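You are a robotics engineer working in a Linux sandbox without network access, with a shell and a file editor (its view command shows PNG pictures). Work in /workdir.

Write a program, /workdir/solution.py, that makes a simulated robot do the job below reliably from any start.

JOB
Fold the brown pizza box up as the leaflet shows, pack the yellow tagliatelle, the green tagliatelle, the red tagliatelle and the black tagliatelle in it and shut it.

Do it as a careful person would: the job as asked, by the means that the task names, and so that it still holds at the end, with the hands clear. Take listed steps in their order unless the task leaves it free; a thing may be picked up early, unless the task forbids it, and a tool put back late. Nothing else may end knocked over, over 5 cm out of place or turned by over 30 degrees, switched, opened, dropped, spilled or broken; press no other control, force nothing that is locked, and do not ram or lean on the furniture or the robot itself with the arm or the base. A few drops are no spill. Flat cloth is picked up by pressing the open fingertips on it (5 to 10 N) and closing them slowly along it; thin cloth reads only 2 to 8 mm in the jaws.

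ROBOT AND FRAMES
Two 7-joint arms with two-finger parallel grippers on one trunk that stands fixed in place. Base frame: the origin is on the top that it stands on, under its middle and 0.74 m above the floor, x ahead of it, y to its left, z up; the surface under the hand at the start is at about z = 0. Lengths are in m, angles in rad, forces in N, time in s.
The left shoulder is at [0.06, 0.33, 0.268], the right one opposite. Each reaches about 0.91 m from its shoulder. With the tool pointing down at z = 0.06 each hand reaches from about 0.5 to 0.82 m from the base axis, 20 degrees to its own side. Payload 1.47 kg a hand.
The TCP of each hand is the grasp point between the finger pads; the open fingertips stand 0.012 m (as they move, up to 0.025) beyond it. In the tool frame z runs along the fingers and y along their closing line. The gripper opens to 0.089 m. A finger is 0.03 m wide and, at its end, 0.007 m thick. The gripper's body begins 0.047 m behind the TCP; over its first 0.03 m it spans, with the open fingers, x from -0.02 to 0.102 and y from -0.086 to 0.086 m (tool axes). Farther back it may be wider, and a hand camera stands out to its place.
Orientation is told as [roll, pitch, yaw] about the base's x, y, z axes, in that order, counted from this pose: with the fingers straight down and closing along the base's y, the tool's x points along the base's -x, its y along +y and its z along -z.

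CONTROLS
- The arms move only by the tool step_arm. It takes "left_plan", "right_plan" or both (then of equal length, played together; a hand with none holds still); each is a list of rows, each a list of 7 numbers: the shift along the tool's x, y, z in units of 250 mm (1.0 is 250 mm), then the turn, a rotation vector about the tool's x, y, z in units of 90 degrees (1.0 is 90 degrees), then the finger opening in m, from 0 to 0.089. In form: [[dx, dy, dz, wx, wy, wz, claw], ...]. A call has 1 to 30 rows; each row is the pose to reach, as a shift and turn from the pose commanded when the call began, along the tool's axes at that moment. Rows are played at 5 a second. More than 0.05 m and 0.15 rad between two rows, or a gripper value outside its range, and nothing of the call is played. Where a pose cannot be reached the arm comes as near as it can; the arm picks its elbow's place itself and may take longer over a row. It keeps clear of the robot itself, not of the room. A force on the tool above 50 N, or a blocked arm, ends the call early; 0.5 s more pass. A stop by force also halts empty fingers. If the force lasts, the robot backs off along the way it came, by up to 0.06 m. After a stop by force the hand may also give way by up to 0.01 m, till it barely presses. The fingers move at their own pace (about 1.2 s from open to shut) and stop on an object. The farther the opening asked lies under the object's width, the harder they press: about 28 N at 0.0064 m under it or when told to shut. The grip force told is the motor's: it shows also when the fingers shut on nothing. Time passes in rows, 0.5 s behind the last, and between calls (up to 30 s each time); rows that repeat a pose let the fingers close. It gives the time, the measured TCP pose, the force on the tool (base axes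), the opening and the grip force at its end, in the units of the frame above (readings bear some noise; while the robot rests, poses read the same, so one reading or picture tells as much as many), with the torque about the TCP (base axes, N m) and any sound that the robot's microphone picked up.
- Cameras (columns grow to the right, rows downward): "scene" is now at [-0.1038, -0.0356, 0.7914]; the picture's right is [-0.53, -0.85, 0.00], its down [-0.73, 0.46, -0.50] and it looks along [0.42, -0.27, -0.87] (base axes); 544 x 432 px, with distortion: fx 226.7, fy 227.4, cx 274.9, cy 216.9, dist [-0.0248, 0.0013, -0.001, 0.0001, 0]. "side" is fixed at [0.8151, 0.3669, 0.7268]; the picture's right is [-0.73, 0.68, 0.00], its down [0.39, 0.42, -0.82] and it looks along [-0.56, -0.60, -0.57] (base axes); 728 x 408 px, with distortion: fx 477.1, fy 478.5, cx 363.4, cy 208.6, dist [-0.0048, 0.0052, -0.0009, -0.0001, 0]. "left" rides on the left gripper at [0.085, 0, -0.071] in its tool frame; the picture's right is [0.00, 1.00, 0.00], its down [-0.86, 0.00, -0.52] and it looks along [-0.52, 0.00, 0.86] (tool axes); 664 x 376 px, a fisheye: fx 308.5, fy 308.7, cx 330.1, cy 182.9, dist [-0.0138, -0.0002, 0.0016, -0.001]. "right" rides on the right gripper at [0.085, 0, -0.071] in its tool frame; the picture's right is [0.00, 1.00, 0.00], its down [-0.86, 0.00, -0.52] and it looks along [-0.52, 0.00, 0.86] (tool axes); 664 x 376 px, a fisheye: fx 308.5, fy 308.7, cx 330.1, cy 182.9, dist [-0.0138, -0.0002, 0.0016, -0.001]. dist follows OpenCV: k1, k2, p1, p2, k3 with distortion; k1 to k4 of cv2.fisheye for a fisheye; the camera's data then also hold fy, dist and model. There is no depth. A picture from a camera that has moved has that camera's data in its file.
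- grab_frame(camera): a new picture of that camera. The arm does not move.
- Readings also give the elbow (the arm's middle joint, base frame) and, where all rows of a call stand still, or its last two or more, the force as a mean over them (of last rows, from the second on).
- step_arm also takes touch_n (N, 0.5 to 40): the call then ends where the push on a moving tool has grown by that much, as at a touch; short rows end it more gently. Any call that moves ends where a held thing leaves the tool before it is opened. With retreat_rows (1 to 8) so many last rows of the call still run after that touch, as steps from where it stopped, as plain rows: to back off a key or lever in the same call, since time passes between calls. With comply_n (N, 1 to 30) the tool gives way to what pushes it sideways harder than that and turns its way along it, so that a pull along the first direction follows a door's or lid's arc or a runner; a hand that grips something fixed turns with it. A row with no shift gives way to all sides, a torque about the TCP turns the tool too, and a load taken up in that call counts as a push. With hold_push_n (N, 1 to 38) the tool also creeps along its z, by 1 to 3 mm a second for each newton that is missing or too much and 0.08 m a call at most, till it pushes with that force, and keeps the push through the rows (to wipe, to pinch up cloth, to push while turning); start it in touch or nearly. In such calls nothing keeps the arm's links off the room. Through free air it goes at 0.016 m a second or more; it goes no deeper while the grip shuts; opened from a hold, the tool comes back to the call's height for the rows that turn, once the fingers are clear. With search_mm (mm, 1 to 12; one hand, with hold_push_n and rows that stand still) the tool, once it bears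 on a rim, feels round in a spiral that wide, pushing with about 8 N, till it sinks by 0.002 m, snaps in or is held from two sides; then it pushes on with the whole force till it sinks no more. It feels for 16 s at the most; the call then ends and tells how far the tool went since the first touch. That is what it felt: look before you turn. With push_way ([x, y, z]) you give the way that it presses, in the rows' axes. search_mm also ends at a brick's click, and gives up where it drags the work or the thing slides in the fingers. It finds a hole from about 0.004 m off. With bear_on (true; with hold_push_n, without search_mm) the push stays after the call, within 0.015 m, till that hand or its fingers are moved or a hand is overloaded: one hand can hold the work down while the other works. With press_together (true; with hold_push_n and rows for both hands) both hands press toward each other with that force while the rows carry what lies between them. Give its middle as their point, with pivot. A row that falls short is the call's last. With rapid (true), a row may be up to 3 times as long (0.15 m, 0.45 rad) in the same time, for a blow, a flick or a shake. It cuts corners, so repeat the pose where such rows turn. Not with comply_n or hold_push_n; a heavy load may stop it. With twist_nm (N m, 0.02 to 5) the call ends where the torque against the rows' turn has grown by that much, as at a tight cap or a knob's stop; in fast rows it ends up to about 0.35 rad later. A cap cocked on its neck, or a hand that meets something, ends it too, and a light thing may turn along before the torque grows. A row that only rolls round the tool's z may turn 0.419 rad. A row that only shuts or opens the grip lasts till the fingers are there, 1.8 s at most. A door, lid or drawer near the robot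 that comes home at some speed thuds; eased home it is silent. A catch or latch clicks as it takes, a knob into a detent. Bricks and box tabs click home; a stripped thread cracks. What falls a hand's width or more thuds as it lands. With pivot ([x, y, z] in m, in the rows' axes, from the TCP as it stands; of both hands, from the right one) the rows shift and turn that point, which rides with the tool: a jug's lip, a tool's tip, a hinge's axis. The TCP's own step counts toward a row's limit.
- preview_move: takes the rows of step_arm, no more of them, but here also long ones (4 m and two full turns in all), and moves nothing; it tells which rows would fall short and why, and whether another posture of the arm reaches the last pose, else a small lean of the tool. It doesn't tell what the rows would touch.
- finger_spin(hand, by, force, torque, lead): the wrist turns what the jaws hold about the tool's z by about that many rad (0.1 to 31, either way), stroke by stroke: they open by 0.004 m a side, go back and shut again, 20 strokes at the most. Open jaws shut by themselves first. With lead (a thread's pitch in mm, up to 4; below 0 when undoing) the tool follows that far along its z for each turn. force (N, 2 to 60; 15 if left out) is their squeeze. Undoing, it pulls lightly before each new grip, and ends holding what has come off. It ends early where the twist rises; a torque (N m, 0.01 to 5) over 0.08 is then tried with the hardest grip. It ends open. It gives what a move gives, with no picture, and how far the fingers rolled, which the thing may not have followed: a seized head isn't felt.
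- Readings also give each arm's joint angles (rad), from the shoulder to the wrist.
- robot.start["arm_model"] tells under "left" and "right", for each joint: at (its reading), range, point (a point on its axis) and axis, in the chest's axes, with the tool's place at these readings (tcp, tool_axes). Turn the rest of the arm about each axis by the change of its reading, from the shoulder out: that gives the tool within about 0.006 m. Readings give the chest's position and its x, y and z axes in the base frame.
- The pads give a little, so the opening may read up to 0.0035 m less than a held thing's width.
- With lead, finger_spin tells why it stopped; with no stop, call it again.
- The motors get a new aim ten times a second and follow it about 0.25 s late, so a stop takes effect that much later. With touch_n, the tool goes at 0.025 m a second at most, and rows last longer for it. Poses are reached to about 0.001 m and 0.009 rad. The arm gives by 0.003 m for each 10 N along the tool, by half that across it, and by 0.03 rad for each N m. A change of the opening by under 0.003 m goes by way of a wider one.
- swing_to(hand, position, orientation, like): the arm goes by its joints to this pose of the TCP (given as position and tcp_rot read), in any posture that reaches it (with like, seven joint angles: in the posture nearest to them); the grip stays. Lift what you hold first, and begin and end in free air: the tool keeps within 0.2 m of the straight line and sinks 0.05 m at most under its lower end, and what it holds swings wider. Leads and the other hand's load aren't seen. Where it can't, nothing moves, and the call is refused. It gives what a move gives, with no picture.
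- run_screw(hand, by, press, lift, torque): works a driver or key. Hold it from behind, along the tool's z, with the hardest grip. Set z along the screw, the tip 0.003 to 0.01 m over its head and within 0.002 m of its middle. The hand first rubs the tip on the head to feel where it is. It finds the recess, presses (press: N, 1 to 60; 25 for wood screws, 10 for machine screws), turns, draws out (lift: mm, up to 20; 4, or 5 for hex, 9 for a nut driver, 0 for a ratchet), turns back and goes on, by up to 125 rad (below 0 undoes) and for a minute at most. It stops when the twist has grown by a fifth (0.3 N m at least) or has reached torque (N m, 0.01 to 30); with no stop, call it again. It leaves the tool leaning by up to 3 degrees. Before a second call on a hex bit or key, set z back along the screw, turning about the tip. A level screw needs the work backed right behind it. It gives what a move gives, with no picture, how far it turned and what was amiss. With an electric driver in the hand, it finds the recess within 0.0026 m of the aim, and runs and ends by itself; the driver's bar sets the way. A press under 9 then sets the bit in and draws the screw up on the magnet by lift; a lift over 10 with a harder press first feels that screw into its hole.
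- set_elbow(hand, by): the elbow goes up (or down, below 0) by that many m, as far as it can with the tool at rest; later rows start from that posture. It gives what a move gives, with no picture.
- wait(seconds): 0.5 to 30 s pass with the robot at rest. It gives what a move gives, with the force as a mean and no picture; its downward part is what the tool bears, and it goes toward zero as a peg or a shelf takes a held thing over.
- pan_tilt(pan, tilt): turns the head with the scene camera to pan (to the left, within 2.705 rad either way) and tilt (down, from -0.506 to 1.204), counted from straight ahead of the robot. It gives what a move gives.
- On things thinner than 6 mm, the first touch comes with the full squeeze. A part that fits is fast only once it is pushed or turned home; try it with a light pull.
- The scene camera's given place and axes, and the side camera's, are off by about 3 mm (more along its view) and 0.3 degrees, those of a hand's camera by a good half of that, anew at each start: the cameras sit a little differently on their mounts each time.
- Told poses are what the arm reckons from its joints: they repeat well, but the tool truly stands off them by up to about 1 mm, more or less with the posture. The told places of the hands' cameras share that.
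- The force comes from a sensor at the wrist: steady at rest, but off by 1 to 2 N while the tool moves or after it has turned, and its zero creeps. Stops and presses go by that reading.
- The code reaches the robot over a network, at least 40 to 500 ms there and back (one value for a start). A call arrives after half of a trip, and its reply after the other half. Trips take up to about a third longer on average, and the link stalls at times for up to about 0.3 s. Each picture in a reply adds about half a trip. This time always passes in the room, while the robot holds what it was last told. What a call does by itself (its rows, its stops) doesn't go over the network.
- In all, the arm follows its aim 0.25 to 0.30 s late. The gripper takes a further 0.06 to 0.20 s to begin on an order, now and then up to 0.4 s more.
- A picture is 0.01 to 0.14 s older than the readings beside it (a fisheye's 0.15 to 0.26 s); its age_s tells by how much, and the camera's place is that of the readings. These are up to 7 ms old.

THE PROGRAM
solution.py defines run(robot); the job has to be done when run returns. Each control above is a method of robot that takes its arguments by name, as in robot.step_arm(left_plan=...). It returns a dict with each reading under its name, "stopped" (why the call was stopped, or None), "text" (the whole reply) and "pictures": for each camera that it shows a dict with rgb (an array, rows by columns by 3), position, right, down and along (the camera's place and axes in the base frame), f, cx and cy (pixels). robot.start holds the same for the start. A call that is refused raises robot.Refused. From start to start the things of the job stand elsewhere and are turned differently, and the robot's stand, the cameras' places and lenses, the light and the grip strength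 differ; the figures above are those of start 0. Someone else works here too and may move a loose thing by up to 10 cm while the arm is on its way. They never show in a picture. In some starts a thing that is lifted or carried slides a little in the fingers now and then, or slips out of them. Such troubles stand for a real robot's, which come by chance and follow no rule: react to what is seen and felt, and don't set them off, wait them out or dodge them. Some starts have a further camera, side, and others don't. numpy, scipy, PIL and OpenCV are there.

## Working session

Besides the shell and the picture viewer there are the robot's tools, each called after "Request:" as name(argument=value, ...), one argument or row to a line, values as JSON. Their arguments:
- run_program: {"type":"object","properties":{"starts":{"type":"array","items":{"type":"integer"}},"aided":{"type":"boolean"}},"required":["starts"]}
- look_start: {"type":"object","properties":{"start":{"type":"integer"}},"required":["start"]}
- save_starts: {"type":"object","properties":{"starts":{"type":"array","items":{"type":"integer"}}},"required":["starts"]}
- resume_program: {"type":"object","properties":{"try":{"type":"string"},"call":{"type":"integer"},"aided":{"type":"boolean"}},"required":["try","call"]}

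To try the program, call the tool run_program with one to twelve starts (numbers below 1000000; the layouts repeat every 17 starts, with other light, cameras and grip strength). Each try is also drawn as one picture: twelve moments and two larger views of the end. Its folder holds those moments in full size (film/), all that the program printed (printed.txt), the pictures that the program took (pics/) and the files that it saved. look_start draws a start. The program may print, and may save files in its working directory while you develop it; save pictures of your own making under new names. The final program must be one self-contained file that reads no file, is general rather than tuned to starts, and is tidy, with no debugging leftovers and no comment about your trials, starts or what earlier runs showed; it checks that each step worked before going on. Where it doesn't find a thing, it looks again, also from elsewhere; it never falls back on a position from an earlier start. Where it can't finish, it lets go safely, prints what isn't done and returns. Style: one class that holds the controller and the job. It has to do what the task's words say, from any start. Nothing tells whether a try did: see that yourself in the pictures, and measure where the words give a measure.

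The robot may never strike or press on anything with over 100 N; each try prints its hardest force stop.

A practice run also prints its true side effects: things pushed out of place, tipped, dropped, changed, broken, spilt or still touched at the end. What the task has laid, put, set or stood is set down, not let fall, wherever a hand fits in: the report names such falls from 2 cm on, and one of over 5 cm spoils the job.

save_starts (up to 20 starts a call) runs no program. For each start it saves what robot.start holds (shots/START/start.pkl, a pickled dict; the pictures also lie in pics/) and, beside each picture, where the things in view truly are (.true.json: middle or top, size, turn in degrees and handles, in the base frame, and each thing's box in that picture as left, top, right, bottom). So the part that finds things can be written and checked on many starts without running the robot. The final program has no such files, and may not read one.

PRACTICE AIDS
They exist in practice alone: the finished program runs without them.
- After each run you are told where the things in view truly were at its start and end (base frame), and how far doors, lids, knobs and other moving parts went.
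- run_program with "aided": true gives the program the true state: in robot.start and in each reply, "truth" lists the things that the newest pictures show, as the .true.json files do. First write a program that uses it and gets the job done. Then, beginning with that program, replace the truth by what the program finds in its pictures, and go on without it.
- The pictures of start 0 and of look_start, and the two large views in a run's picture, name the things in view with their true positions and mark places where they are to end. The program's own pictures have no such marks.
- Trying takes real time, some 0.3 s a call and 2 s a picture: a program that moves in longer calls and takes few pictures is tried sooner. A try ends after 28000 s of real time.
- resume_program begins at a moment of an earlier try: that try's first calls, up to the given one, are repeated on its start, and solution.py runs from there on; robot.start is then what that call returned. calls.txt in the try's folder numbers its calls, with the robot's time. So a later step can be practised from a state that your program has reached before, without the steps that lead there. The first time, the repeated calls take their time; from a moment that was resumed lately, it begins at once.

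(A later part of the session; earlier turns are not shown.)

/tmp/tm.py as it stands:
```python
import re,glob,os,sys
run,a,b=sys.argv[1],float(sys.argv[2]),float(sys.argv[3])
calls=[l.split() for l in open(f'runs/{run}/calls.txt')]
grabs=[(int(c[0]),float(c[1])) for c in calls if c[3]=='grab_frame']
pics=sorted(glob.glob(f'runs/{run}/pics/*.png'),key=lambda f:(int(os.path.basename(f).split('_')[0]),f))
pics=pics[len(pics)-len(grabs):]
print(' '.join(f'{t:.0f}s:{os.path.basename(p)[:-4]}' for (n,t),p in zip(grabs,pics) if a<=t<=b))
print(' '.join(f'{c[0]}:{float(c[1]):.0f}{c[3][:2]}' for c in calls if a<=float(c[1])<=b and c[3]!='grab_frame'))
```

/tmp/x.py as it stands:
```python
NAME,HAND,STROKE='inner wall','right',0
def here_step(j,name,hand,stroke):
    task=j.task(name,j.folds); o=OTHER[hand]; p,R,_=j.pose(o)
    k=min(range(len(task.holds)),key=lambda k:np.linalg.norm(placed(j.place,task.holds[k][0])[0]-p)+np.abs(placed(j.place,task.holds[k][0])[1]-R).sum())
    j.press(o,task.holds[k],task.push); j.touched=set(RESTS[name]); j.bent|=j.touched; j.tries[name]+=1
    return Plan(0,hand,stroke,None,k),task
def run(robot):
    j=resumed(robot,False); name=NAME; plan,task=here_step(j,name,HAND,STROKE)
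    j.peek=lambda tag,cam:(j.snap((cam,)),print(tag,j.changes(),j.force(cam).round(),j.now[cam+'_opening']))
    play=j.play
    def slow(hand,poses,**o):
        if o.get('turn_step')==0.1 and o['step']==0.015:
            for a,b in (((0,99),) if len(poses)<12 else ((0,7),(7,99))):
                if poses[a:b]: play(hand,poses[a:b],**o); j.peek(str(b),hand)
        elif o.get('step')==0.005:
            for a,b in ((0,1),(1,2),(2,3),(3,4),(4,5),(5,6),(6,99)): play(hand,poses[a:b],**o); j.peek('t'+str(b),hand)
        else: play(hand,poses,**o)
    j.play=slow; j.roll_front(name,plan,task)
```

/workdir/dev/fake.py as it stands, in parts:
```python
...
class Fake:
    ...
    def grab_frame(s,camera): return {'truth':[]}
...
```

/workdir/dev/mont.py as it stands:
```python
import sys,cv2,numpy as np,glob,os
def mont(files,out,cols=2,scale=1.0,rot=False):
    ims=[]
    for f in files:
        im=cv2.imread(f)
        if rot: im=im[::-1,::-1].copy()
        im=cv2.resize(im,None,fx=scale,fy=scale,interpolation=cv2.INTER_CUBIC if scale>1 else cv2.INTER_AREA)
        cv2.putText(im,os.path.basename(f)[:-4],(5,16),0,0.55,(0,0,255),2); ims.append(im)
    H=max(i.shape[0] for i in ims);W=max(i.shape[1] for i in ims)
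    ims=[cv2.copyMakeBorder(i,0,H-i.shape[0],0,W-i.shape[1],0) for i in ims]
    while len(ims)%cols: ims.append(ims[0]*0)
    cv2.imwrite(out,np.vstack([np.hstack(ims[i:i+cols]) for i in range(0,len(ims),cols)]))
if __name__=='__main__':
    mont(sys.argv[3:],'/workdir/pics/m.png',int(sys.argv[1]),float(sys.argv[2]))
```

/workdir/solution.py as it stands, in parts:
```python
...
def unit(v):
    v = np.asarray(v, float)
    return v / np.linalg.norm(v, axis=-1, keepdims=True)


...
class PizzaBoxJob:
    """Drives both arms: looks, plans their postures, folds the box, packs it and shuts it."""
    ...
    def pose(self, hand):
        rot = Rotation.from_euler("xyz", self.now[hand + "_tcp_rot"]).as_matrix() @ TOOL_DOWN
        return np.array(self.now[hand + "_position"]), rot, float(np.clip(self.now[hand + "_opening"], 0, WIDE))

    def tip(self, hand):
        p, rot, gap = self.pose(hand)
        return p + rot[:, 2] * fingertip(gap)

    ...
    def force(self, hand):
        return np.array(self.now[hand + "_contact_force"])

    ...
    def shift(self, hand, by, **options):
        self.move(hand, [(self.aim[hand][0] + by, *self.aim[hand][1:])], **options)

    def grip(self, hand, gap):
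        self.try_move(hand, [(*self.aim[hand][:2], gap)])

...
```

```bash
cd /workdir; python /tmp/tm.py 074_start222 470 730 | cut -c1-200 | head -150; cat runs/074_start222/printed.txt; ls runs/074_start222/film; grep -n "def do_step" -A50 src/*.py | cut -c1-190; grep -n "def lies_flat" -A8 src/*.py; grep -n "heard" src/*.py
```

```text
479s:327_scene 479s:328_left 479s:329_right 503s:342_scene 503s:343_left 503s:344_right 508s:347_scene 508s:348_left 508s:349_right 517s:353_scene 517s:354_left 518s:355_right 537s:368_scene 537s:369_
297:472st 298:475sw 299:477sw 300:478sw 304:480st 305:481st 306:482st 307:483st 308:484st 309:487st 310:492wa 311:495st 312:499wa 313:500st 314:501st 315:503st 319:506sw 320:508st 324:513sw 325:516sw 
95 s: right side done.
309 s: left side done.
333 s: left back ear done.
380 s: right back ear done.
443 s: right front ear done.
503 s: left front ear done.
639 s: inner wall done.
675 s: lid flap done.
709 s: left lid wing done.
781 s: right lid wing done.
847 s: back wall done.
874 s: yellow done.
902 s: green done.
924 s: red done.
946 s: black done.
Looking again, as the holding hand found nothing to press on.
Looking again, as the holding hand found nothing to press on.
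Looking again, as the holding hand found nothing to press on.
Not finished: could not fold the lid.
00_0s.png
01_106s.png
02_309s.png
03_443s.png
04_548s.png
05_723s.png
06_847s.png
07_902s.png
08_946s.png
09_1002s.png
10_1046s.png
11_1073s.png
src/e_act.py:59:    def do_step(self, name, task, plans):
src/e_act.py-60-        """Presses the box down with one hand and does the step with the other; tells whether it came to that."""
src/e_act.py-61-        for plan in plans[:4]:
src/e_act.py-62-            if self.arrange(plan.goals, {plan.hand: task.strokes[plan.stroke][0][2], OTHER[plan.hand]: 0.0}):
src/e_act.py-63-                break
src/e_act.py-64-        else:
src/e_act.py-65-            raise Hitch("the arms found no way to the box")
src/e_act.py-66-        self.trace("STEP", name, round(plan.cost, 2), plan.hand, plan.stroke, task.holds[plan.hold][1][0])
src/e_act.py-67-        if not self.stayed(name):
src/e_act.py-68-            return False
src/e_act.py-69-        self.press(OTHER[plan.hand], task.holds[plan.hold], task.push)
src/e_act.py-70-        self.touched = set(RESTS[name]) | ({PANELS[name][0]} if "ear" in name else set())
src/e_act.py-71-        self.bent |= self.touched
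src/e_act.py-72-        self.tries[name] += 1
src/e_act.py-73-        kind = {"inner wall": self.roll_front, "back wall": self.raise_lid, "lid": self.shut_lid}
src/e_act.py-74-        kind.get(name, self.fold_ear if "ear" in name else self.fold_flap)(name, plan, task)
src/e_act.py-75-        self.folds.update(RESTS[name])
src/e_act.py-76-        return True
src/e_act.py-77-
src/e_act.py-78-    def play(self, hand, poses, **options):
src/e_act.py-79-        """Plays poses that are given in the box frame."""
src/e_act.py-80-        self.move(hand, [placed(self.place, pose) for pose in poses], **options)
src/e_act.py-81-
src/e_act.py-82-    # ---- sides, wings and the lid's flap ----
src/e_act.py-83-
src/e_act.py-84-    def edge_stroke(self, crease, out, face, path):
src/e_act.py-85-        """A hand's poses for a path (outward from a crease, up) of the lower edge of one of its faces."""
src/e_act.py-86-        kind, sign, tilt = face
src/e_act.py-87-        if kind == "pad":
src/e_act.py-88-            rot, gap, offset = turn(np.cross(out, Z), -0.04) @ upright(sign * out), WIDE, [0, sign * WIDE / 2, 0]
src/e_act.py-89-        else:
src/e_act.py-90-            rot, gap = turn(np.cross(out, Z), 0.015) @ upright(sign * np.cross(Z, out)), 0.0
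src/e_act.py-91-            offset = [sign * 0.015, 0, 0]
src/e_act.py-92-        rot, corner = turn(out, tilt) @ rot, (0.015 if kind == "pad" else 0.007) * abs(np.sin(tilt))
src/e_act.py-93-        return [tip_pose(crease + u * out + (z + corner) * Z - rot @ offset, rot, gap) for u, z in path]
src/e_act.py-94-
src/e_act.py-95-    def push_path(self, name):
src/e_act.py-96-        """A flap's length, and the path of a finger's edge that pushes it over once it is a little raised."""
src/e_act.py-97-        _, crease, out, outline = PANELS[name]
src/e_act.py-98-        length = ((outline - crease) @ out).max()
src/e_act.py-99-        path = [(length * np.cos(t) + CARD / 2 * np.sin(t), max(0.003, length * np.sin(t) - 0.017 + 0.004 * t))
src/e_act.py-100-                for t in np.radians(np.linspace(25, 80, 5))]
src/e_act.py-101-        grip = length - 0.012
src/e_act.py-102-        for t in np.radians(np.linspace(92, BENDS[name.split()[-1]][0], 5)):
src/e_act.py-103-            path.append((grip * np.cos(t) + CARD / 2 * np.sin(t), CARD / 2 + grip * np.sin(t) - CARD / 2 * np.cos(t)))
src/e_act.py-104-        return length, path
src/e_act.py-105-
src/e_act.py-106-    def flap_options(self, name):
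src/e_act.py-107-        """Where along a flap, and with which face, a hand may push it."""
src/e_act.py-108-        _, crease, out, _ = PANELS[name]
src/e_act.py-109-        offsets = (-0.03, 0, 0.03) if "wing" in name else (-0.05, -0.025, 0, 0.025, 0.05)
src/e_act.py:129:    def lies_flat(self, name):
src/e_act.py-130-        return sum(self.folds[part] for part in RESTS[name]) < 18
src/e_act.py-131-
src/e_act.py-132-    def pry(self, name, hand, option, length):
src/e_act.py-133-        """Feels for a flat flap's edge, pushes hard against it and carries it up by friction."""
src/e_act.py-134-        def follow_edge(points, **options):
src/e_act.py-135-            self.play(hand, self.edge_stroke(*option, points), **options)
src/e_act.py-136-
src/e_act.py-137-        way, preload = turn(Z, self.place[2]) @ option[1], min(14 + 3 * self.tries[name], 23)
src/c_core.py:13:        self.heard = ""
src/c_core.py:49:            self.heard += self.now["text"]
src/d_place.py:107:        near = np.r_[effort.argmin(), np.random.default_rng(len(self.heard)).permutation(near)[:4000]]
src/e_act.py:281:        self.heard = ""
src/e_act.py:301:            if "click" in self.heard:
src/e_act.py:305:        self.peek("click" if "click" in self.heard else "NO CLICK", hand)
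src/e_act.py:307:        return "click" in self.heard
```

```bash
cd /workdir; python /tmp/tm.py 074_start222 500 680; ls runs/074_start222/pics | grep png | awk -F_ '$1>=360 && $1<=500' | tr '\n' ' '; python dev/mont.py 2 1.0 runs/074_start222/pics/452_scene.png runs/074_start222/pics/453_left.png runs/074_start222/pics/454_right.png runs/074_start222/film/04_548s.png runs/074_start222/film/05_723s.png; sed -n 375,455p runs/074_start222/calls.txt | cut -c1-160
```

```text
503s:342_scene 503s:343_left 503s:344_right 508s:347_scene 508s:348_left 508s:349_right 517s:353_scene 517s:354_left 518s:355_right 537s:368_scene 537s:369_left 537s:370_right 548s:374_scene 548s:375_left 548s:376_right 639s:452_scene 639s:453_left 639s:454_right 646s:458_scene 646s:459_left 647s:460_right 675s:477_scene 675s:478_left 675s:479_right 680s:482_scene 680s:483_left
313:500st 314:501st 315:503st 319:506sw 320:508st 324:513sw 325:516sw 326:517st 330:519st 331:521st 332:523st 333:524st 334:526st 335:528st 336:529st 337:531st 338:533st 339:534st 340:536st 341:537st 345:539st 346:541sw 347:548sw 351:550st 352:551st 353:552st 354:553st 355:554st 356:554st 357:555st 358:558st 359:559st 360:561st 361:562st 362:565st 363:569st 364:574st 365:574st 366:580st 367:581st 368:584st 369:585st 370:587st 371:588st 372:589st 373:590st 374:590st 375:591st 376:592st 377:593st 378:594st 379:595st 380:596st 381:597st 382:598st 383:598st 384:599st 385:600st 386:601st 387:603st 388:604st 389:605st 390:606st 391:606st 392:607st 393:608st 394:609st 395:610st 396:611st 397:612st 398:613st 399:614st 400:614st 401:615st 402:616st 403:617st 404:620st 405:620st 406:621st 407:622st 408:623st 409:624st 410:625st 411:626st 412:626st 413:627st 414:628st 415:629st 416:630st 417:631st 418:632st 419:633st 420:635st 421:636st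 422:637st 423:639st 427:642st 428:644sw 429:646sw 433:648st 434:649st 435:650st 436:651st 437:652st 438:653st 439:655st 440:656st 441:657st 442:659st 443:661st 444:664st 445:671wa 446:672st 447:673st 448:675st 452:678sw 453:680sw
368_scene.png 369_left.png 370_right.png 374_scene.png 375_left.png 376_right.png 452_scene.png 453_left.png 454_right.png 458_scene.png 459_left.png 460_right.png 477_scene.png 478_left.png 479_right.png 482_scene.png 483_left.png 484_right.png 375 591.4 s step_arm
376 592.2 s step_arm
377 593.1 s step_arm
378 594.0 s step_arm
379 594.9 s step_arm
380 595.7 s step_arm
381 596.6 s step_arm
382 597.5 s step_arm
383 598.4 s step_arm
384 599.2 s step_arm
385 600.3 s step_arm
386 601.2 s step_arm
387 602.9 s step_arm
388 603.8 s step_arm
389 604.6 s step_arm
390 605.5 s step_arm
391 606.4 s step_arm
392 607.3 s step_arm
393 608.2 s step_arm
394 609.0 s step_arm
395 609.9 s step_arm
396 610.8 s step_arm
397 611.7 s step_arm
398 612.6 s step_arm
399 613.5 s step_arm
400 614.4 s step_arm
401 615.2 s step_arm
402 616.3 s step_arm
403 617.2 s step_arm
404 619.6 s step_arm
405 620.4 s step_arm
406 621.3 s step_arm
407 622.2 s step_arm
408 623.1 s step_arm
409 623.9 s step_arm
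410 624.8 s step_arm
411 625.7 s step_arm
412 626.5 s step_arm
413 627.4 s step_arm
414 628.3 s step_arm
415 629.1 s step_arm
416 630.1 s step_arm
417 631.0 s step_arm
418 631.8 s step_arm
419 632.9 s step_arm
420 635.2 s step_arm
421 636.5 s step_arm
422 637.4 s step_arm
423 638.8 s step_arm
424 638.9 s grab_frame
425 639.1 s grab_frame
426 639.3 s grab_frame
427 642.3 s step_arm
428 644.2 s swing_to
429 646.2 s swing_to
430 646.3 s grab_frame
431 646.5 s grab_frame
432 646.7 s grab_frame
433 648.1 s step_arm
434 649.2 s step_arm
435 650.1 s step_arm
436 651.0 s step_arm
437 651.8 s step_arm
438 652.7 s step_arm
439 655.0 s step_arm
440 656.3 s step_arm
441 657.1 s step_arm
442 659.2 s step_arm
443 660.9 s step_arm
444 663.5 s step_arm
445 671.2 s wait
446 672.2 s step_arm
447 673.1 s step_arm
448 674.6 s step_arm
449 674.7 s grab_frame
450 674.9 s grab_frame
451 675.1 s grab_frame
452 678.4 s swing_to
453 679.7 s swing_to
454 679.8 s grab_frame
455 680.0 s grab_frame
```

View /workdir/pics/m.png

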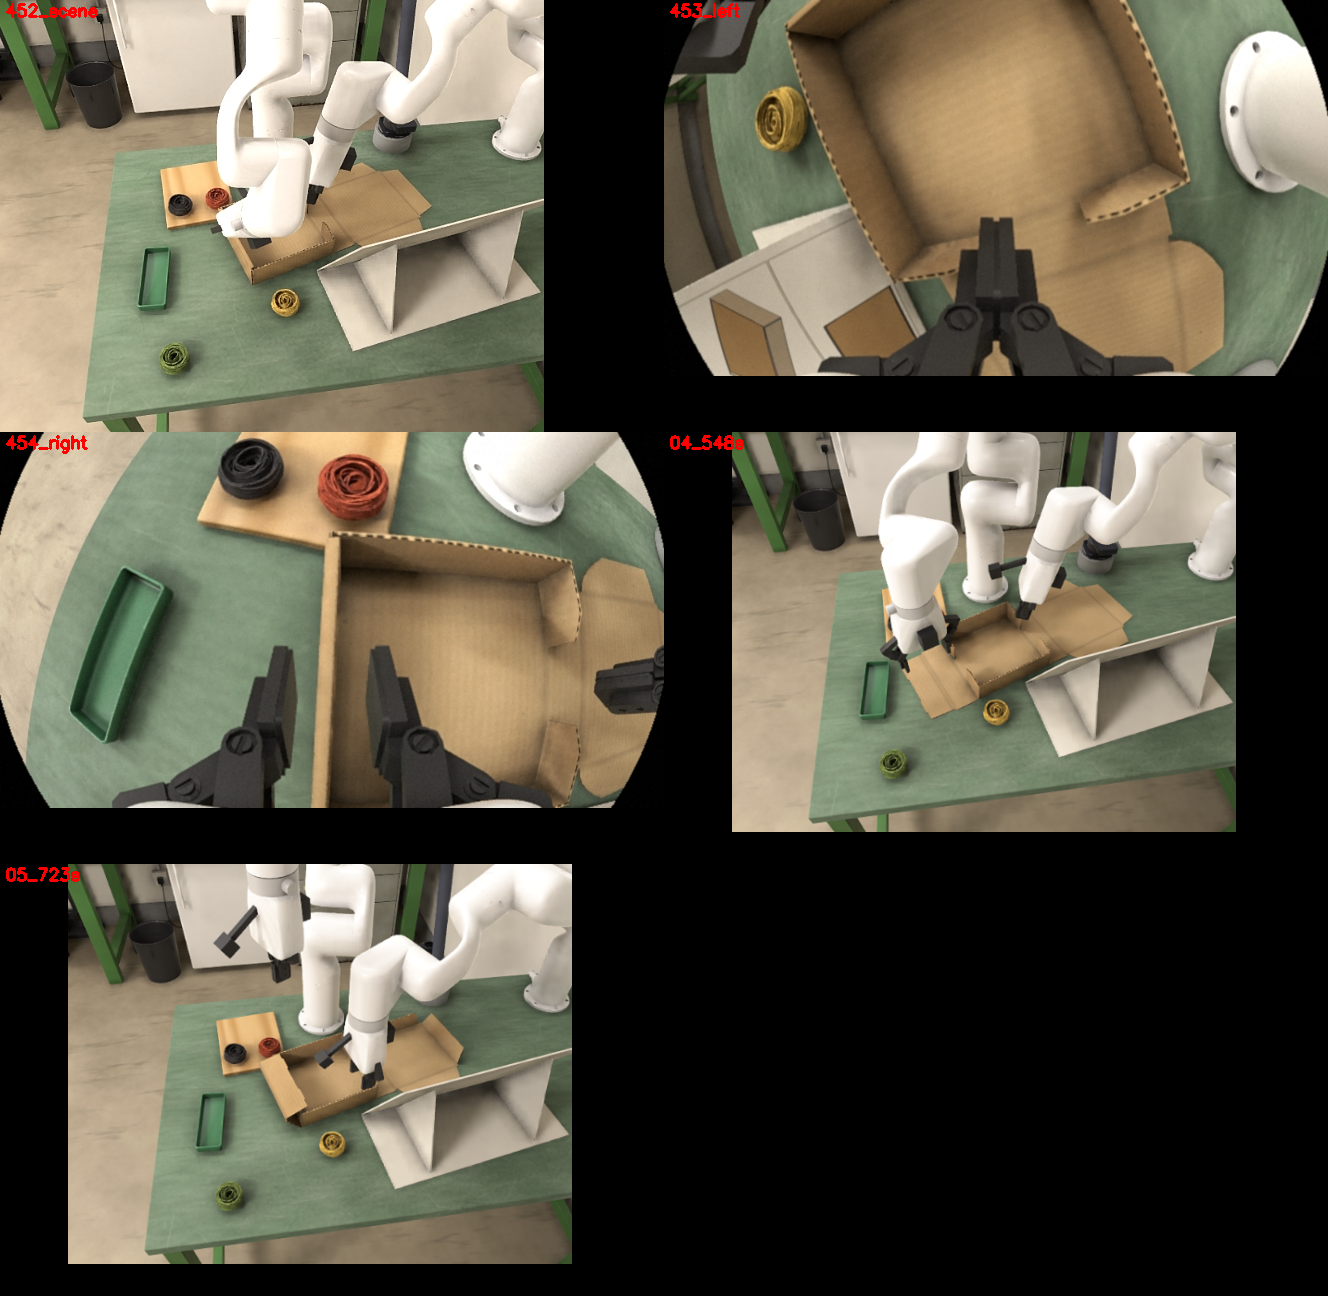

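```bash
cd /workdir; python /tmp/tm.py 074_start222 640 730 | head -1; P=runs/074_start222/pics; ls $P | grep png | awk -F_ '$1>=500 && $1<=530' | tr '\n' ' '; python dev/mont.py 3 0.8 $P/458_scene.png $P/459_left.png $P/460_right.png $P/477_scene.png $P/478_left.png $P/479_right.png $P/482_scene.png $P/483_left.png $P/484_right.png; cat dev/res.py dev/rs.py | head -80; cat dev/mk.sh; ls runs/074_start222; grep -l "NO CLICK" runs/*/printed.txt
```

```text
646s:458_scene 646s:459_left 647s:460_right 675s:477_scene 675s:478_left 675s:479_right 680s:482_scene 680s:483_left 680s:484_right 709s:502_scene 710s:503_left 710s:504_right 723s:509_scene 723s:510_left 724s:511_right
502_scene.png 503_left.png 504_right.png 509_scene.png 510_left.png 511_right.png 521_scene.png 522_left.png 523_right.png 529_scene.png 530_left.png """python dev/res.py run look xfile: builds solution.py that resumes with the belief after that look."""
import sys,pickle,base64,zlib,subprocess,glob
d=pickle.load(open('/workdir/runs/%s/look%03d.pkl'%(sys.argv[1],int(sys.argv[2])),'rb'))
b=base64.b64encode(zlib.compress(pickle.dumps({k:d[k] for k in('after','tplace','tfolds','known')}))).decode()
open('/tmp/xr.py','w').write('''
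import base64,zlib
BELIEF=pickle.loads(zlib.decompress(base64.b64decode(%r)))
def resumed(robot,loud=True):
    j=Seeing(robot); j.loud=loud; j.aided=True
    for k,v in BELIEF['after'].items(): setattr(j,k,v)
    j.tplace=BELIEF['tplace']; j.tfolds=BELIEF['tfolds']; j.known=BELIEF['known']; j.last=dict(j.tfolds); j.map_room(); j.shots=100
    return j
'''%b+open(sys.argv[3]).read())
subprocess.run(['/workdir/dev/mk.sh','/tmp/xr.py'])
print(d['tag'],d['now']['clock'],d['after']['place'],d['tplace'])
"""python dev/rs.py run time xfile: resume build at the STEP logged at that time; prints the call number."""
import sys,re,pickle,glob,subprocess
run,t=sys.argv[1],sys.argv[2]
line=[l for l in open('/workdir/runs/%s/trace.txt'%run) if l.startswith(t+' STEP')][0]; m=re.search(r'STEP ([a-z ]+) [\d.]+ (left|right) (\d+)',line)
for f in sorted(glob.glob('/workdir/runs/%s/look*.pkl'%run)):
    d=pickle.load(open(f,'rb'))
    if d['tag']=='before '+m[1] and abs(d['now']['clock']-int(t))<1.5: break
calls=[l.split() for l in open('/workdir/runs/%s/calls.txt'%run) if l[0].isdigit()]
call=[c[0] for c in calls if c[3] in('step_arm','swing_to','wait') and float(c[1])<=d['now']['clock']+0.06][-1]
open('/tmp/x.py','w').write('NAME,HAND,STROKE=%r,%r,%s\n'%m.groups()+open(sys.argv[3]).read())
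subprocess.run(['python','/workdir/dev/res.py',run,f[-7:-4],'/tmp/x.py']); print('call',call,line.strip())
#!/bin/bash
cd /workdir; cat src/*.py dev/model.py dev/aid.py $1 > solution.py; python -c "import ast;ast.parse(open('solution.py').read())"
calls.txt
film
film.png
pics
printed.txt
solution.py
runs/063_start96/printed.txt
```

View /workdir/pics/m.png

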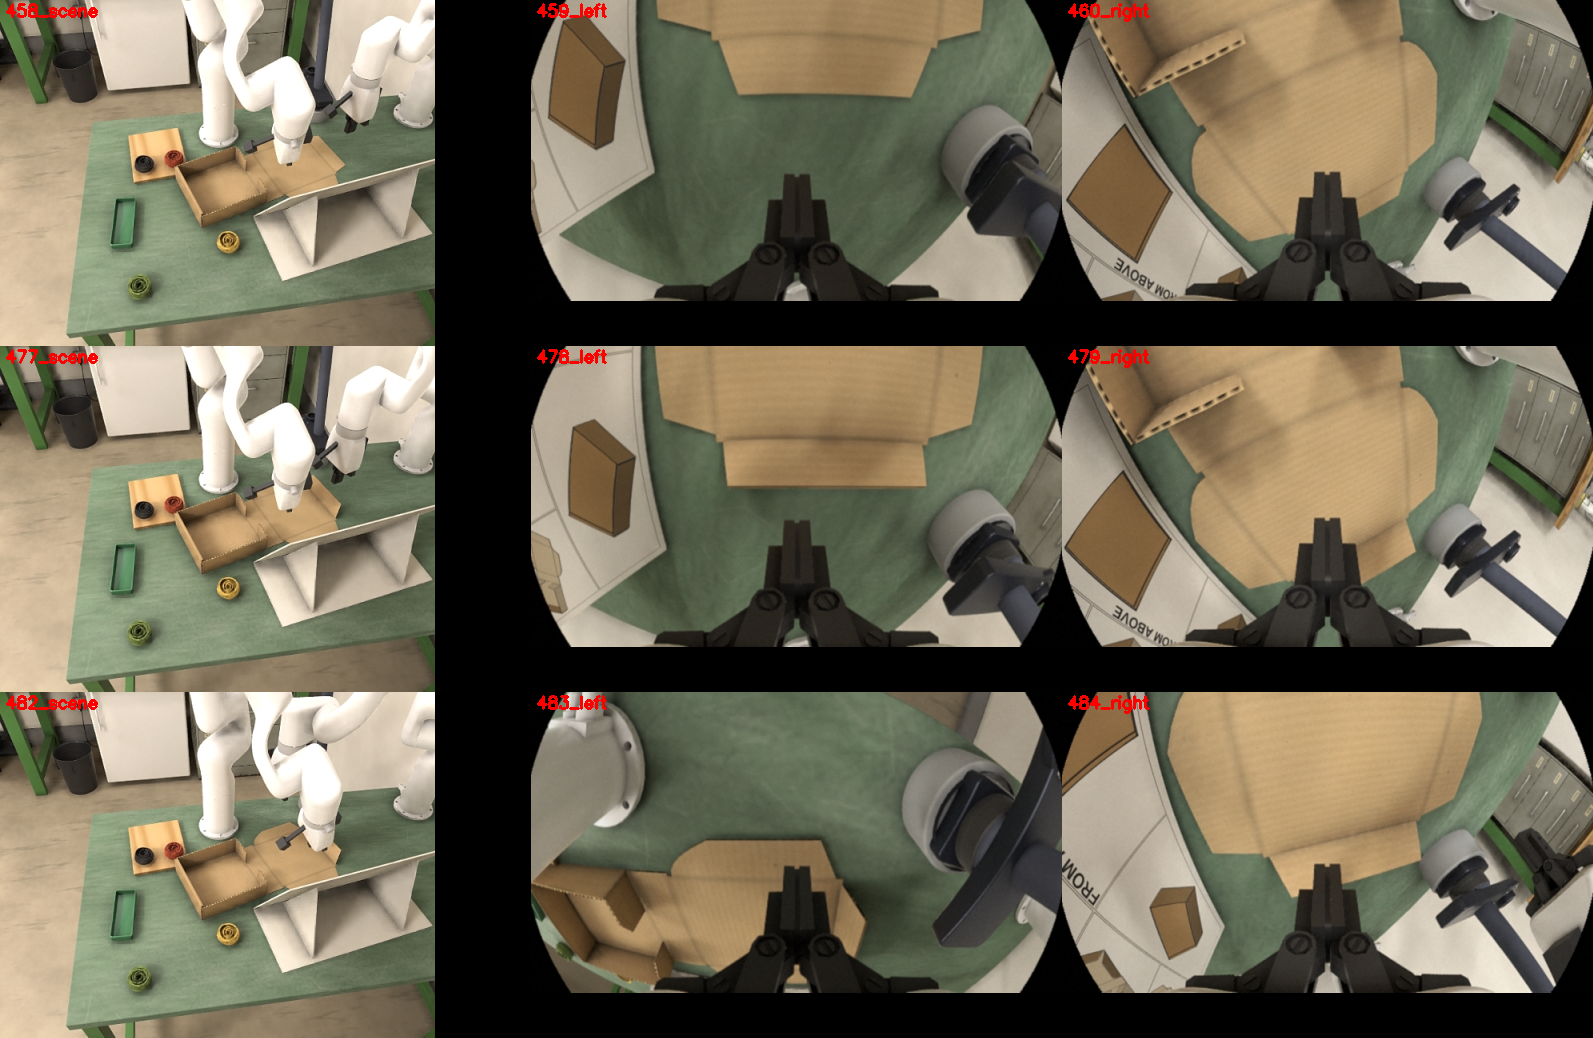

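```bash
cd /workdir; sed -n 1,135p src/c_core.py | cut -c1-170; grep -n "def ease" -A12 src/*.py; grep -n "def let_go" -A12 src/*.py; grep -n "def press" -A32 src/*.py;  grep -n "NO CLICK" -B22 -A25 runs/063_start96/printed.txt | cut -c1-200 | head -90; tail -5 solution.py
```

```text
class PizzaBoxJob:
    """Drives both arms: looks, plans their postures, folds the box, packs it and shuts it."""

    def __init__(self, robot):
        self.robot = robot
        self.now = robot.start
        self.arms = {hand: read_arm(robot.start, hand) for hand in HANDS}
        self.aim = {hand: self.pose(hand) for hand in HANDS}
        self.vias, self.trail = {}, []
        self.shunned = [np.full(7, np.inf)]
        self.heard = ""
        self.place, self.leaflet, self.clutter, self.odds, self.room = HOME, None, None, None, None
        self.table = np.array([0, 0, 0, 1, self.arms["left"]["point"][0, 1] + 0.12])
        self.folds = dict.fromkeys(PANELS, 0.0)
        self.nests = {}
        self.tints = {}
        self.mounts, self.mount_doubt = np.zeros_like(MOUNT_DOUBT), np.diag(MOUNT_DOUBT ** 2)
        self.bent, self.touched = set(), set()
        self.done, self.tries = [], Counter()

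    # ---- readings and plain moves ----

    def pose(self, hand):
        rot = Rotation.from_euler("xyz", self.now[hand + "_tcp_rot"]).as_matrix() @ TOOL_DOWN
        return np.array(self.now[hand + "_position"]), rot, float(np.clip(self.now[hand + "_opening"], 0, WIDE))

    def tip(self, hand):
        p, rot, gap = self.pose(hand)
        return p + rot[:, 2] * fingertip(gap)

    def joints(self, hand):
        return np.array(self.now[hand + "_joint angles"])

    def force(self, hand):
        return np.array(self.now[hand + "_contact_force"])

    def try_move(self, hand, poses, step=0.04, turn_step=0.14, **options):
        """Plays a path of poses with one hand; tells whether it ran to its end."""
        path = between([self.aim[hand], *poses], step, turn_step)
        while path:
            p0, r0, _ = self.aim[hand]
            part = path[:30]
            rows = [[*(r0.T @ (p - p0) / 0.25).tolist(),
                     *(Rotation.from_matrix(r0.T @ rot).as_rotvec() / (np.pi / 2)).tolist(), float(gap)]
                    for p, rot, gap in part]
            self.now = self.robot.step_arm(**{hand + "_plan": rows}, **options)
            self.heard += self.now["text"]
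            stopped = self.now["stopped"] or ""
            if not stopped and "out of reach" not in self.now["text"]:
                self.aim[hand] = part[-1]
                path = path[30:]
                continue
            self.log("STOP", hand, stopped[:11] + stopped[28:90], [line[-40:] for line in self.now["text"].split("\n") if "reach" in line], "F", self.force(hand).round(),
            row = re.search(r"row (\d+)", stopped)
            row = min(int(row[1]), len(part)) if row else len(part)
            self.aim[hand] = (*self.pose(hand)[:2], part[row - 1][2])
            if "measured one" in stopped:
                self.aim[OTHER[hand]] = (*self.pose(OTHER[hand])[:2], self.aim[OTHER[hand]][2])
            if not stopped and not close(self.aim[hand], part[-1]):
                self.shunned.append(self.joints(hand))
                return False
            if stopped and "left the tool" not in stopped:
                return False
            path = between([self.aim[hand], *path[row - bool(stopped):]], step * 1.01, turn_step * 1.01)
        return True

    def move(self, hand, poses, **options):
        if not self.try_move(hand, poses, **options):
            raise Hitch(f"the {hand} arm was stopped")

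    def shift(self, hand, by, **options):
        self.move(hand, [(self.aim[hand][0] + by, *self.aim[hand][1:])], **options)

    def grip(self, hand, gap):
        self.try_move(hand, [(*self.aim[hand][:2], gap)])

    def wait(self, seconds):
        self.now = self.robot.wait(seconds=seconds)

    def swing(self, hand, q, halvings=2):
        """Takes an arm to a posture by its joints; where the robot refuses that, in shorter stretches or by rows."""
        p, rot = forward(self.arms[hand], q)[:2]
        angles = Rotation.from_matrix(rot @ TOOL_DOWN).as_euler("xyz")
        try:
            self.now = self.robot.swing_to(hand=hand, position=p.tolist(), orientation=angles.tolist(), like=q.tolist())
        except self.robot.Refused as refusal:
            self.trace("REFUSED", hand, halvings, self.joints(hand), q, self.joints(OTHER[hand]), refusal)
            if halvings:
                return all(self.swing(hand, via, halvings - 1) for via in ((self.joints(hand) + q) / 2, q))
            self.log("BY ROWS", hand)
            poses = zip(*forward(self.arms[hand], np.linspace(self.joints(hand), q, 5)[1:])[:2])
            return self.try_move(hand, [(*pose, self.aim[hand][2]) for pose in poses], step=0.025) and self.stands_at(hand, q)
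        self.aim[hand] = (*(self.pose(hand)[:2] if self.now["stopped"] else (p, rot)), self.aim[hand][2])
        self.log("SWING", hand, self.now["stopped"], self.joints(hand) - q, self.force(hand), when=self.now["stopped"] or np.abs(self.joints(hand) - q).max() > 0.15)
        return not self.now["stopped"] and self.stands_at(hand, q)

    def stands_at(self, hand, q):
        """Tells whether an arm is about in a posture. Joints that stand in line may share a turn differently."""
        links = forward(self.arms[hand], np.array([self.joints(hand), q]))[2]
        return np.abs(self.joints(hand) - q).max() < (0.8 if np.abs(links[0] - links[1]).max() < 0.025 else 0.4)

    def retreat(self):
        """Sets down or lets go of what the hands hold, and takes them up; one that holds the box down goes last."""
        for hand in sorted(HANDS, key=lambda hand: self.force(hand)[2]):
            if self.holds_nest(hand):
                fall = self.tip(hand)[2]
                self.try_move(hand, [raised(self.aim[hand], -fall)], step=0.01, touch_n=4)
            if self.now[hand + "_grasp_force"] > 2 and self.now[hand + "_opening"] > 0.0008:
                self.grip(hand, min(self.now[hand + "_opening"] + 0.02, WIDE))
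            rise = 0.11 - self.tip(hand)[2]
            if rise > 0.01:
                self.try_move(hand, [raised(self.aim[hand], 0.01), raised(self.aim[hand], rise)], step=0.02)
        self.back_out()

    # ---- keeping clear ----

    def fixed_parts(self):
        """The camera mast and the arms' columns, as capsules."""
        return TRUNK + [(arm["point"][0] * [1, 1, 0], arm["point"][0], 0.07) for arm in self.arms.values()]

    def fixed_distance(self, points):
        return np.min([capsule_distance(points, a, b) - radius for a, b, radius in self.fixed_parts()], 0)

    def wall_distance(self, points):
        """The distance to the wall at the table's left end."""
        return self.table[4] + 0.02 - seen_from(self.table, points)[..., 1]

    def table_margin(self, points):
        """How far inside the table's edges some points lie."""
        return (self.table[3:] - np.abs(seen_from(self.table, points)[..., :2])).min(-1)

    def table_behind(self):
        """Tells whether the table goes on behind the robot."""
src/e_act.py:34:    def ease(self, hand):
src/e_act.py-35-        """Takes back the push of a holding hand, without rubbing it over the card."""
src/e_act.py-36-        rest = self.pose(hand)
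src/e_act.py-37-        self.move(hand, [raised((rest[0], *self.aim[hand][1:]), -0.002)])
src/e_act.py-38-
src/e_act.py-39-    def let_go(self, hand):
src/e_act.py-40-        self.ease(hand)
src/e_act.py-41-        self.move(hand, [raised(self.aim[hand], 0.006), raised(self.aim[hand], 0.088)])
src/e_act.py-42-
src/e_act.py-43-    # ---- the steps' tasks ----
src/e_act.py-44-
src/e_act.py-45-    def task(self, name, folds):
src/e_act.py-46-        """The choices for one step, on a box that is folded as given. Another try favours other choices."""
src/e_act.py:39:    def let_go(self, hand):
src/e_act.py-40-        self.ease(hand)
src/e_act.py-41-        self.move(hand, [raised(self.aim[hand], 0.006), raised(self.aim[hand], 0.088)])
src/e_act.py-42-
src/e_act.py-43-    # ---- the steps' tasks ----
src/e_act.py-44-
src/e_act.py-45-    def task(self, name, folds):
src/e_act.py-46-        """The choices for one step, on a box that is folded as given. Another try favours other choices."""
src/e_act.py-47-        if name in NEST_SPOTS:
src/e_act.py-48-            return self.pack_task(name, folds)
src/e_act.py-49-        kind = {"inner wall": self.roll_task, "back wall": self.lift_task, "lid": self.shut_task}
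src/e_act.py-50-        strokes, holds, push, handicap = kind.get(name, self.ear_task if "ear" in name else self.flap_task)(name, folds)
src/e_act.py-51-        rng, spread = np.random.default_rng(self.tries[name]), 1.5 * (self.tries[name] > 0)
src/e_act.py:17:    def press(self, hand, hold, push):
src/e_act.py-18-        """Presses on the box with the given push (box frame)."""
src/e_act.py-19-        touch, wanted = placed(self.place, hold[1]), -turn(Z, self.place[2]) @ push
src/e_act.py-20-        self.move(hand, [raised(touch, 0.008)])
src/e_act.py-21-        landing = self.tip(hand)
src/e_act.py-22-        self.move(hand, [raised(touch, push[2] / 7000)], step=0.007)
src/e_act.py-23-        for _ in range(5):
src/e_act.py-24-            error = self.force(hand) - wanted
src/e_act.py-25-            if np.linalg.norm(error) < max(0.13 * np.linalg.norm(wanted), 3):
src/e_act.py-26-                break
src/e_act.py-27-            self.shift(hand, np.clip(error / 3000, -0.005, 0.005))
src/e_act.py-28-        self.trace("press", hand, self.force(hand), 1000 * (self.tip(hand) - landing))
src/e_act.py-29-        if self.force(hand)[2] < wanted[2] / 2:
src/e_act.py-30-            raise Hitch("the holding hand found nothing to press on")
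src/e_act.py-31-        slip = (self.tip(hand) - landing) * [1, 1, 0]
src/e_act.py-32-        self.place = self.place + slip * max(0, 1 - 0.001 / max(np.linalg.norm(slip), 1e-6))
src/e_act.py-33-
src/e_act.py-34-    def ease(self, hand):
src/e_act.py-35-        """Takes back the push of a holding hand, without rubbing it over the card."""
src/e_act.py-36-        rest = self.pose(hand)
src/e_act.py-37-        self.move(hand, [raised((rest[0], *self.aim[hand][1:]), -0.002)])
src/e_act.py-38-
src/e_act.py-39-    def let_go(self, hand):
src/e_act.py-40-        self.ease(hand)
src/e_act.py-41-        self.move(hand, [raised(self.aim[hand], 0.006), raised(self.aim[hand], 0.088)])
src/e_act.py-42-
src/e_act.py-43-    # ---- the steps' tasks ----
src/e_act.py-44-
src/e_act.py-45-    def task(self, name, folds):
src/e_act.py-46-        """The choices for one step, on a box that is folded as given. Another try favours other choices."""
src/e_act.py-47-        if name in NEST_SPOTS:
src/e_act.py-48-            return self.pack_task(name, folds)
src/e_act.py-49-        kind = {"inner wall": self.roll_task, "back wall": self.lift_task, "lid": self.shut_task}
1-4 FW=4 WT=9 IW=35 [-1. -4.  1.]
2-7 FW=36 WT=15 IW=70 [-2. -2.  1.]
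3-8 FW=46 IW=81 LS=86 [-0. -2.  2.]
4-9 FW=53 IW=92 RS=84 RFE=83 LFE=84 [ 0. -2.  2.]
5-roll  [ 0. -2.  2.]
6-4 FW=49 WT=11 IW=99 [-1. -1.  2.]
7-7 FW=23 WT=3 IW=64 RFE=81 LFE=83 [ 0. -1.  0.]
8-8 FW=15 WT=7 IW=91 [ 0. -3.  3.]
9-9 FW=31 WT=9 IW=123 RFE=90 LFE=90 [ 1. -3.  3.]
10-10 IW=128 [-0. -2.  2.]
11-roll  [-0. -2.  2.]
12-roll FW=20 WT=6 IW=143 RFE=86 LFE=86 [-0. -0.  1.]
13:NO CLICK FW=3 WT=13 IW=155 RFE=83 [-1.  1. 44.]
14:NO CLICK FW=0 LFE=83 [-0. -0. 43.]
15:NO CLICK  [-1.  1. 44.]
            print(f"Not finished: {hitch}.")


def run(robot):
    PizzaBoxJob(robot).run()
```

```bash
cd /workdir; cat > /tmp/probe_base.py <<'E'

def P(j, tag, hand="right"):
    n=j.now; rot=j.pose(hand)[1]; y=unit(rot[:,1]*[1,1,0]); e=np.cross(y,Z); R=np.array([e,y,Z])
    snd=[l for l in n["text"].split("\n") if "click" in l or "sound" in l.lower()]
    print(tag, "p",np.round(1000*R@(j.pose(hand)[0]-P0),1),"F",np.round(R@j.force(hand),1),"M",np.round(R@np.array(n[hand+"_moment"]),2),"gap",round(1000*n[hand+"_opening"],1),"FL",np.round(j.force("left"),1),n["stopped"],snd)
def push(j,hand="right",top=44,n=14):
    j.grip(hand,0.0); P(j,"pinch"); j.grip(hand,0.007); P(j,"loose")
    for i in range(n):
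        if "click" in j.heard: break
        f=j.force(hand); j.shift(hand,np.clip(f*[1,1,0]/6000,-0.002,0.002)-min(0.003,(top-f[2])/3500)*Z); P(j,"  %d"%i)
    j.robot.grab_frame(camera="right"); j.robot.grab_frame(camera="left")
    j.shift(hand,0.012*Z,step=0.006)
    return "click" in j.heard
E
cat > /tmp/p1.py <<'E'
def run(robot):
    global P0
    j=PizzaBoxJob(robot); P0=j.pose("right")[0]; print(P0, j.pose("right")[1], j.tip("left")); P(j,"start")
    rot=j.pose("right")[1]; y=unit(rot[:,1]*[1,1,0]); e=np.cross(y,Z)
    if push(j,n=10): return
    for d in (0.03,-0.06):
        j.grip("right",0.016); j.shift("right",d*e,step=0.015); print("shift",d)
        if push(j,n=10): return
E
cat dev/clean_v13.py /tmp/probe_base.py /tmp/p1.py > solution.py
```

```text
(no output)
```

Request:
resume_program(
  try="074_start222",
  call=368,
)

```text
start 222: the program ran to its end; ended at 633 s after 49 calls; force stops 0; side effects: tasting box is still touched; tasting box front is still touched; tasting box roll is still touched; tasting box inner is still touched; picture: runs/075_start222/film.png
truly, at the start (base frame, m): brown pizza box middle [0.142, -0.149, 0.002], turned 6.0 degrees; yellow tagliatelle middle [0.469, -0.36, 0.014], turned 102.0 degrees; brown pizza box inside top [0.142, -0.147, 0.003], turned 6.0 degrees; green tagliatelle middle [0.559, -0.579, 0.014], turned 37.0 degrees; red tagliatelle middle [0.181, -0.47, 0.026], turned 176.0 degrees; black tagliatelle middle [0.19, -0.557, 0.026], turned -144.0 degrees; leaflet middle [0.447, -0.06, 0.133], turned -80.0 degrees; brown pizza box right back ear middle [0.247, -0.015, 0.002], turned to 0.0 degrees (shut 90.0, open 0.0); brown pizza box right side middle [0.26,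 -0.137, 0.002], turned to 0.0 degrees (shut 90.0, open 0.0); brown pizza box right lid wing middle [0.225, 0.105, 0.002], turned to 0.0 degrees (shut 90.0, open 0.0); pasta board middle [0.136, -0.519, 0.006], turned -84.0 degrees; brown pizza box right front ear middle [0.272, -0.259, 0.002], turned to -0.0 degrees (shut 90.0, open 0.0); brown pizza box back wall middle [0.13, -0.027, 0.002], turned to -0.0 degrees (shut 90.0, open 0.0); brown pizza box lid middle [0.118, 0.091, 0.002], turned to 0.0 degrees (shut 90.0, open 0.0); brown pizza box front wall middle [0.154, -0.272, 0.002], turned to -0.0 degrees (shut 90.0, open 0.0); crumb tray middle [0.37, -0.62, 0.01], turned -3.0 degrees
truly, at the end (base frame, m): brown pizza box middle [0.275, -0.361, 0.002], turned 11.0 degrees; yellow tagliatelle middle [0.469, -0.36, 0.014], turned 102.0 degrees; brown pizza box inside top [0.274, -0.359, 0.003], turned 11.0 degrees; green tagliatelle middle [0.559, -0.579, 0.014], turned 37.0 degrees; red tagliatelle middle [0.153, -0.481, 0.026], turned -179.0 degrees; black tagliatelle middle [0.169, -0.567, 0.026], turned -139.0 degrees; brown pizza box inner wall middle [0.292, -0.449, 0.03], turned to 108.6 degrees (shut 90.0, open 0.0); brown pizza box front wall middle [0.294, -0.456, 0.028], turned to 90.3 degrees (shut 90.0, open 0.0); brown pizza box wall top middle [0.293, -0.452, 0.056], turned to 71.5 degrees (shut 90.0, open 0.0); brown pizza box right back ear middle [0.317, -0.254, 0.029], turned to 84.3 degrees (shut 90.0, open 0.0); brown pizza box back wall middle [0.25, -0.24, 0.002], turned to 0.1 degrees (shut 90.0, open 0.0); brown pizza box right front ear middle [0.355, -0.44, 0.029], turned to 89.8 degrees (shut 90.0, open 0.0); brown pizza box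 left front ear middle [0.231, -0.465, 0.029], turned to 89.8 degrees (shut 90.0, open 0.0); brown pizza box left back ear middle [0.194, -0.28, 0.029], turned to 86.2 degrees (shut 90.0, open 0.0); brown pizza box right side middle [0.365, -0.343, 0.028], turned to 88.4 degrees (shut 90.0, open 0.0); brown pizza box left side middle [0.184, -0.379, 0.028], turned to 88.4 degrees (shut 90.0, open 0.0)
truly, parts that move: brown pizza box right back ear turns from 90 (shut) to 0 (open) degrees: 0 at the start, -24.4 to 154 on the way, 84.3 at the end; brown pizza box right side turns from 90 (shut) to 0 (open) degrees: 0 at the start, 0 to 146.6 on the way, 88.4 at the end; brown pizza box right lid wing turns from 90 (shut) to 0 (open) degrees: 0 at the start, 0 to 0 on the way, 0 at the end; brown pizza box right front ear turns from 90 (shut) to 0 (open) degrees: -0 at the start, -24.1 to 159.4 on the way, 89.8 at the end; brown pizza box back wall turns from 90 (shut) to 0 (open) degrees: -0 at the start, -0.2 to 0.5 on the way, 0.1 at the end; brown pizza box lid turns from 90 (shut) to 0 (open) degrees: 0 at the start, -0.1 to 0.1 on the way, -0 at the end; brown pizza box front wall turns from 90 (shut) to 0 (open) degrees: -0 at the start, -0.1 to 90.5 on the way, 90.3 at the end; brown pizza box inner wall turns from 90 (shut) to 0 (open) degrees: -0 at the start, -0 to 109 on the way, 108.6 at the end
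  0.12 -0.56] gap 19.6 FL [ 0.1 -1.1  5.2] None []
shift 0.03
pinch p [22.3  1.8 -6.6] F [-2.4 -3.7  4. ] M [0.39 0.32 0.09] gap 17.3 FL [2.2 1.  6.8] None []
loose p [22.3  0.3 -6.3] F [ 0.8 -3.5 -0.1] M [ 0.25  0.19 -0.01] gap 15.2 FL [2.3 1.1 6.6] None []
  0 p [22.4  1.2 -6.5] F [-5.3 -1.6 16.2] M [0.34 0.26 0.14] gap 15.2 FL [2.1 1.1 6.6] None []
  1 p [22.5  1.1 -6.6] F [-5.5  0.3 22.2] M [0.36 0.4  0.09] gap 14.7 FL [2.1 1.  6.5] None []
  2 p [22.6  0.7 -8.1] F [-4.4  0.2 26.4] M [0.34 0.56 0.12] gap 15.2 FL [2.2 1.  6.4] None []
  3 p [ 23.2   1.  -10.7] F [-2.4  1.4 28.2] M [0.36 0.59 0.13] gap 15.2 FL [2.  1.2 6.5] None []
  4 p [ 23.7   0.6 -14.3] F [-1.3 -0.6 25.7] M [0.27 0.49 0.13] gap 14.5 FL [2.2 1.1 6.3] None []
  5 p [ 23.6   0.8 -15.2] F [-3.3  0.7 31.6] M [0.33 0.24 0.1 ] gap 14.5 FL [2.2 0.8 6.4] None []
  6 p [ 23.8   0.5 -16.2] F [-3.3  2.5 37.5] M [0.45 0.01 0.06] gap 14.5 FL [2.4 0.8 6.3] None []
  7 p [ 24.    0.4 -16.6] F [-3.7  2.6 41.4] M [ 0.46 -0.19  0.07] gap 14.5 FL [2.4 0.8 6.1] None []
  8 p [ 24.2   0.3 -16.9] F [-3.8  2.4 44.7] M [ 0.46 -0.35  0.07] gap 14.5 FL [2.4 0.8 6.2] None []
  9 p [ 24.2   0.2 -16.9] F [-2.   0.7 41.7] M [ 0.45 -0.34  0.07] gap 14.5 FL [2.2 0.7 6.1] None []
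shift -0.06
pinch p [-37.1   2.1 -15.9] F [7.4 0.8 3.1] M [ 0.09 -0.04 -0.83] gap 18.4 FL [-0.7 -1.6  6.6] None []
loose p [-37.2   1.7 -15.9] F [ 1.7 -0.8 -0.9] M [ 0.03  0.16 -0.42] gap 17.9 FL [-0.5 -1.5  6.6] None []
  0 p [-37.    1.5 -15.9] F [ 5.2  1.7 13.6] M [ 0.15  0.08 -0.92] gap 17.9 FL [-0.6 -1.5  6.3] None []
  1 p [-37.1   1.5 -16. ] F [ 0.8  1.9 24.6] M [ 0.1   0.02 -0.92] gap 17.9 FL [-0.8 -1.6  6.2] None []
  2 p [-37.1   1.4 -16.1] F [-1.2  3.3 35.3] M [ 0.08 -0.05 -0.97] gap 17.7 FL [-0.6 -1.8  6.2] None []
  3 p [-37.    1.4 -16.3] F [-1.9  3.7 41.9] M [ 0.06 -0.29 -1.09] gap 17.7 FL [-0.5 -2.   6. ] None []
  4 p [-37.1   1.4 -16.3] F [-2.6  4.2 45.2] M [ 0.03 -0.3  -1.06] gap 17.7 FL [-0.3 -2.   6.2] None []
  5 p [-37.    1.3 -16.3] F [-2.1  0.8 44.6] M [ 0.05 -0.3  -1.07] gap 17.7 FL [-0.6 -1.9  6.2] None []
  6 p [-37.    1.2 -16.3] F [-1.5  0.2 41.2] M [ 0.06 -0.32 -1.04] gap 17.7 FL [-0.5 -1.8  6.2] None []
  7 p [-37.    1.3 -16.4] F [-0.7 -0.3 43.7] M [ 0.06 -0.26 -1.05] gap 17.7 FL [-0.7 -2.   6. ] None []
  8 p [-36.9   1.3 -16.4] F [-0.7 -0.3 43.7] M [ 0.04 -0.29 -1.04] gap 17.7 FL [-0.5 -1.8  6.2] None []
  9 p [-36.9   1.3 -16.4] F [-0.7 -0.3 43.8] M [ 0.03 -0.31 -1.03] gap 17.7 FL [-0.5 -1.8  6.1] None []
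```

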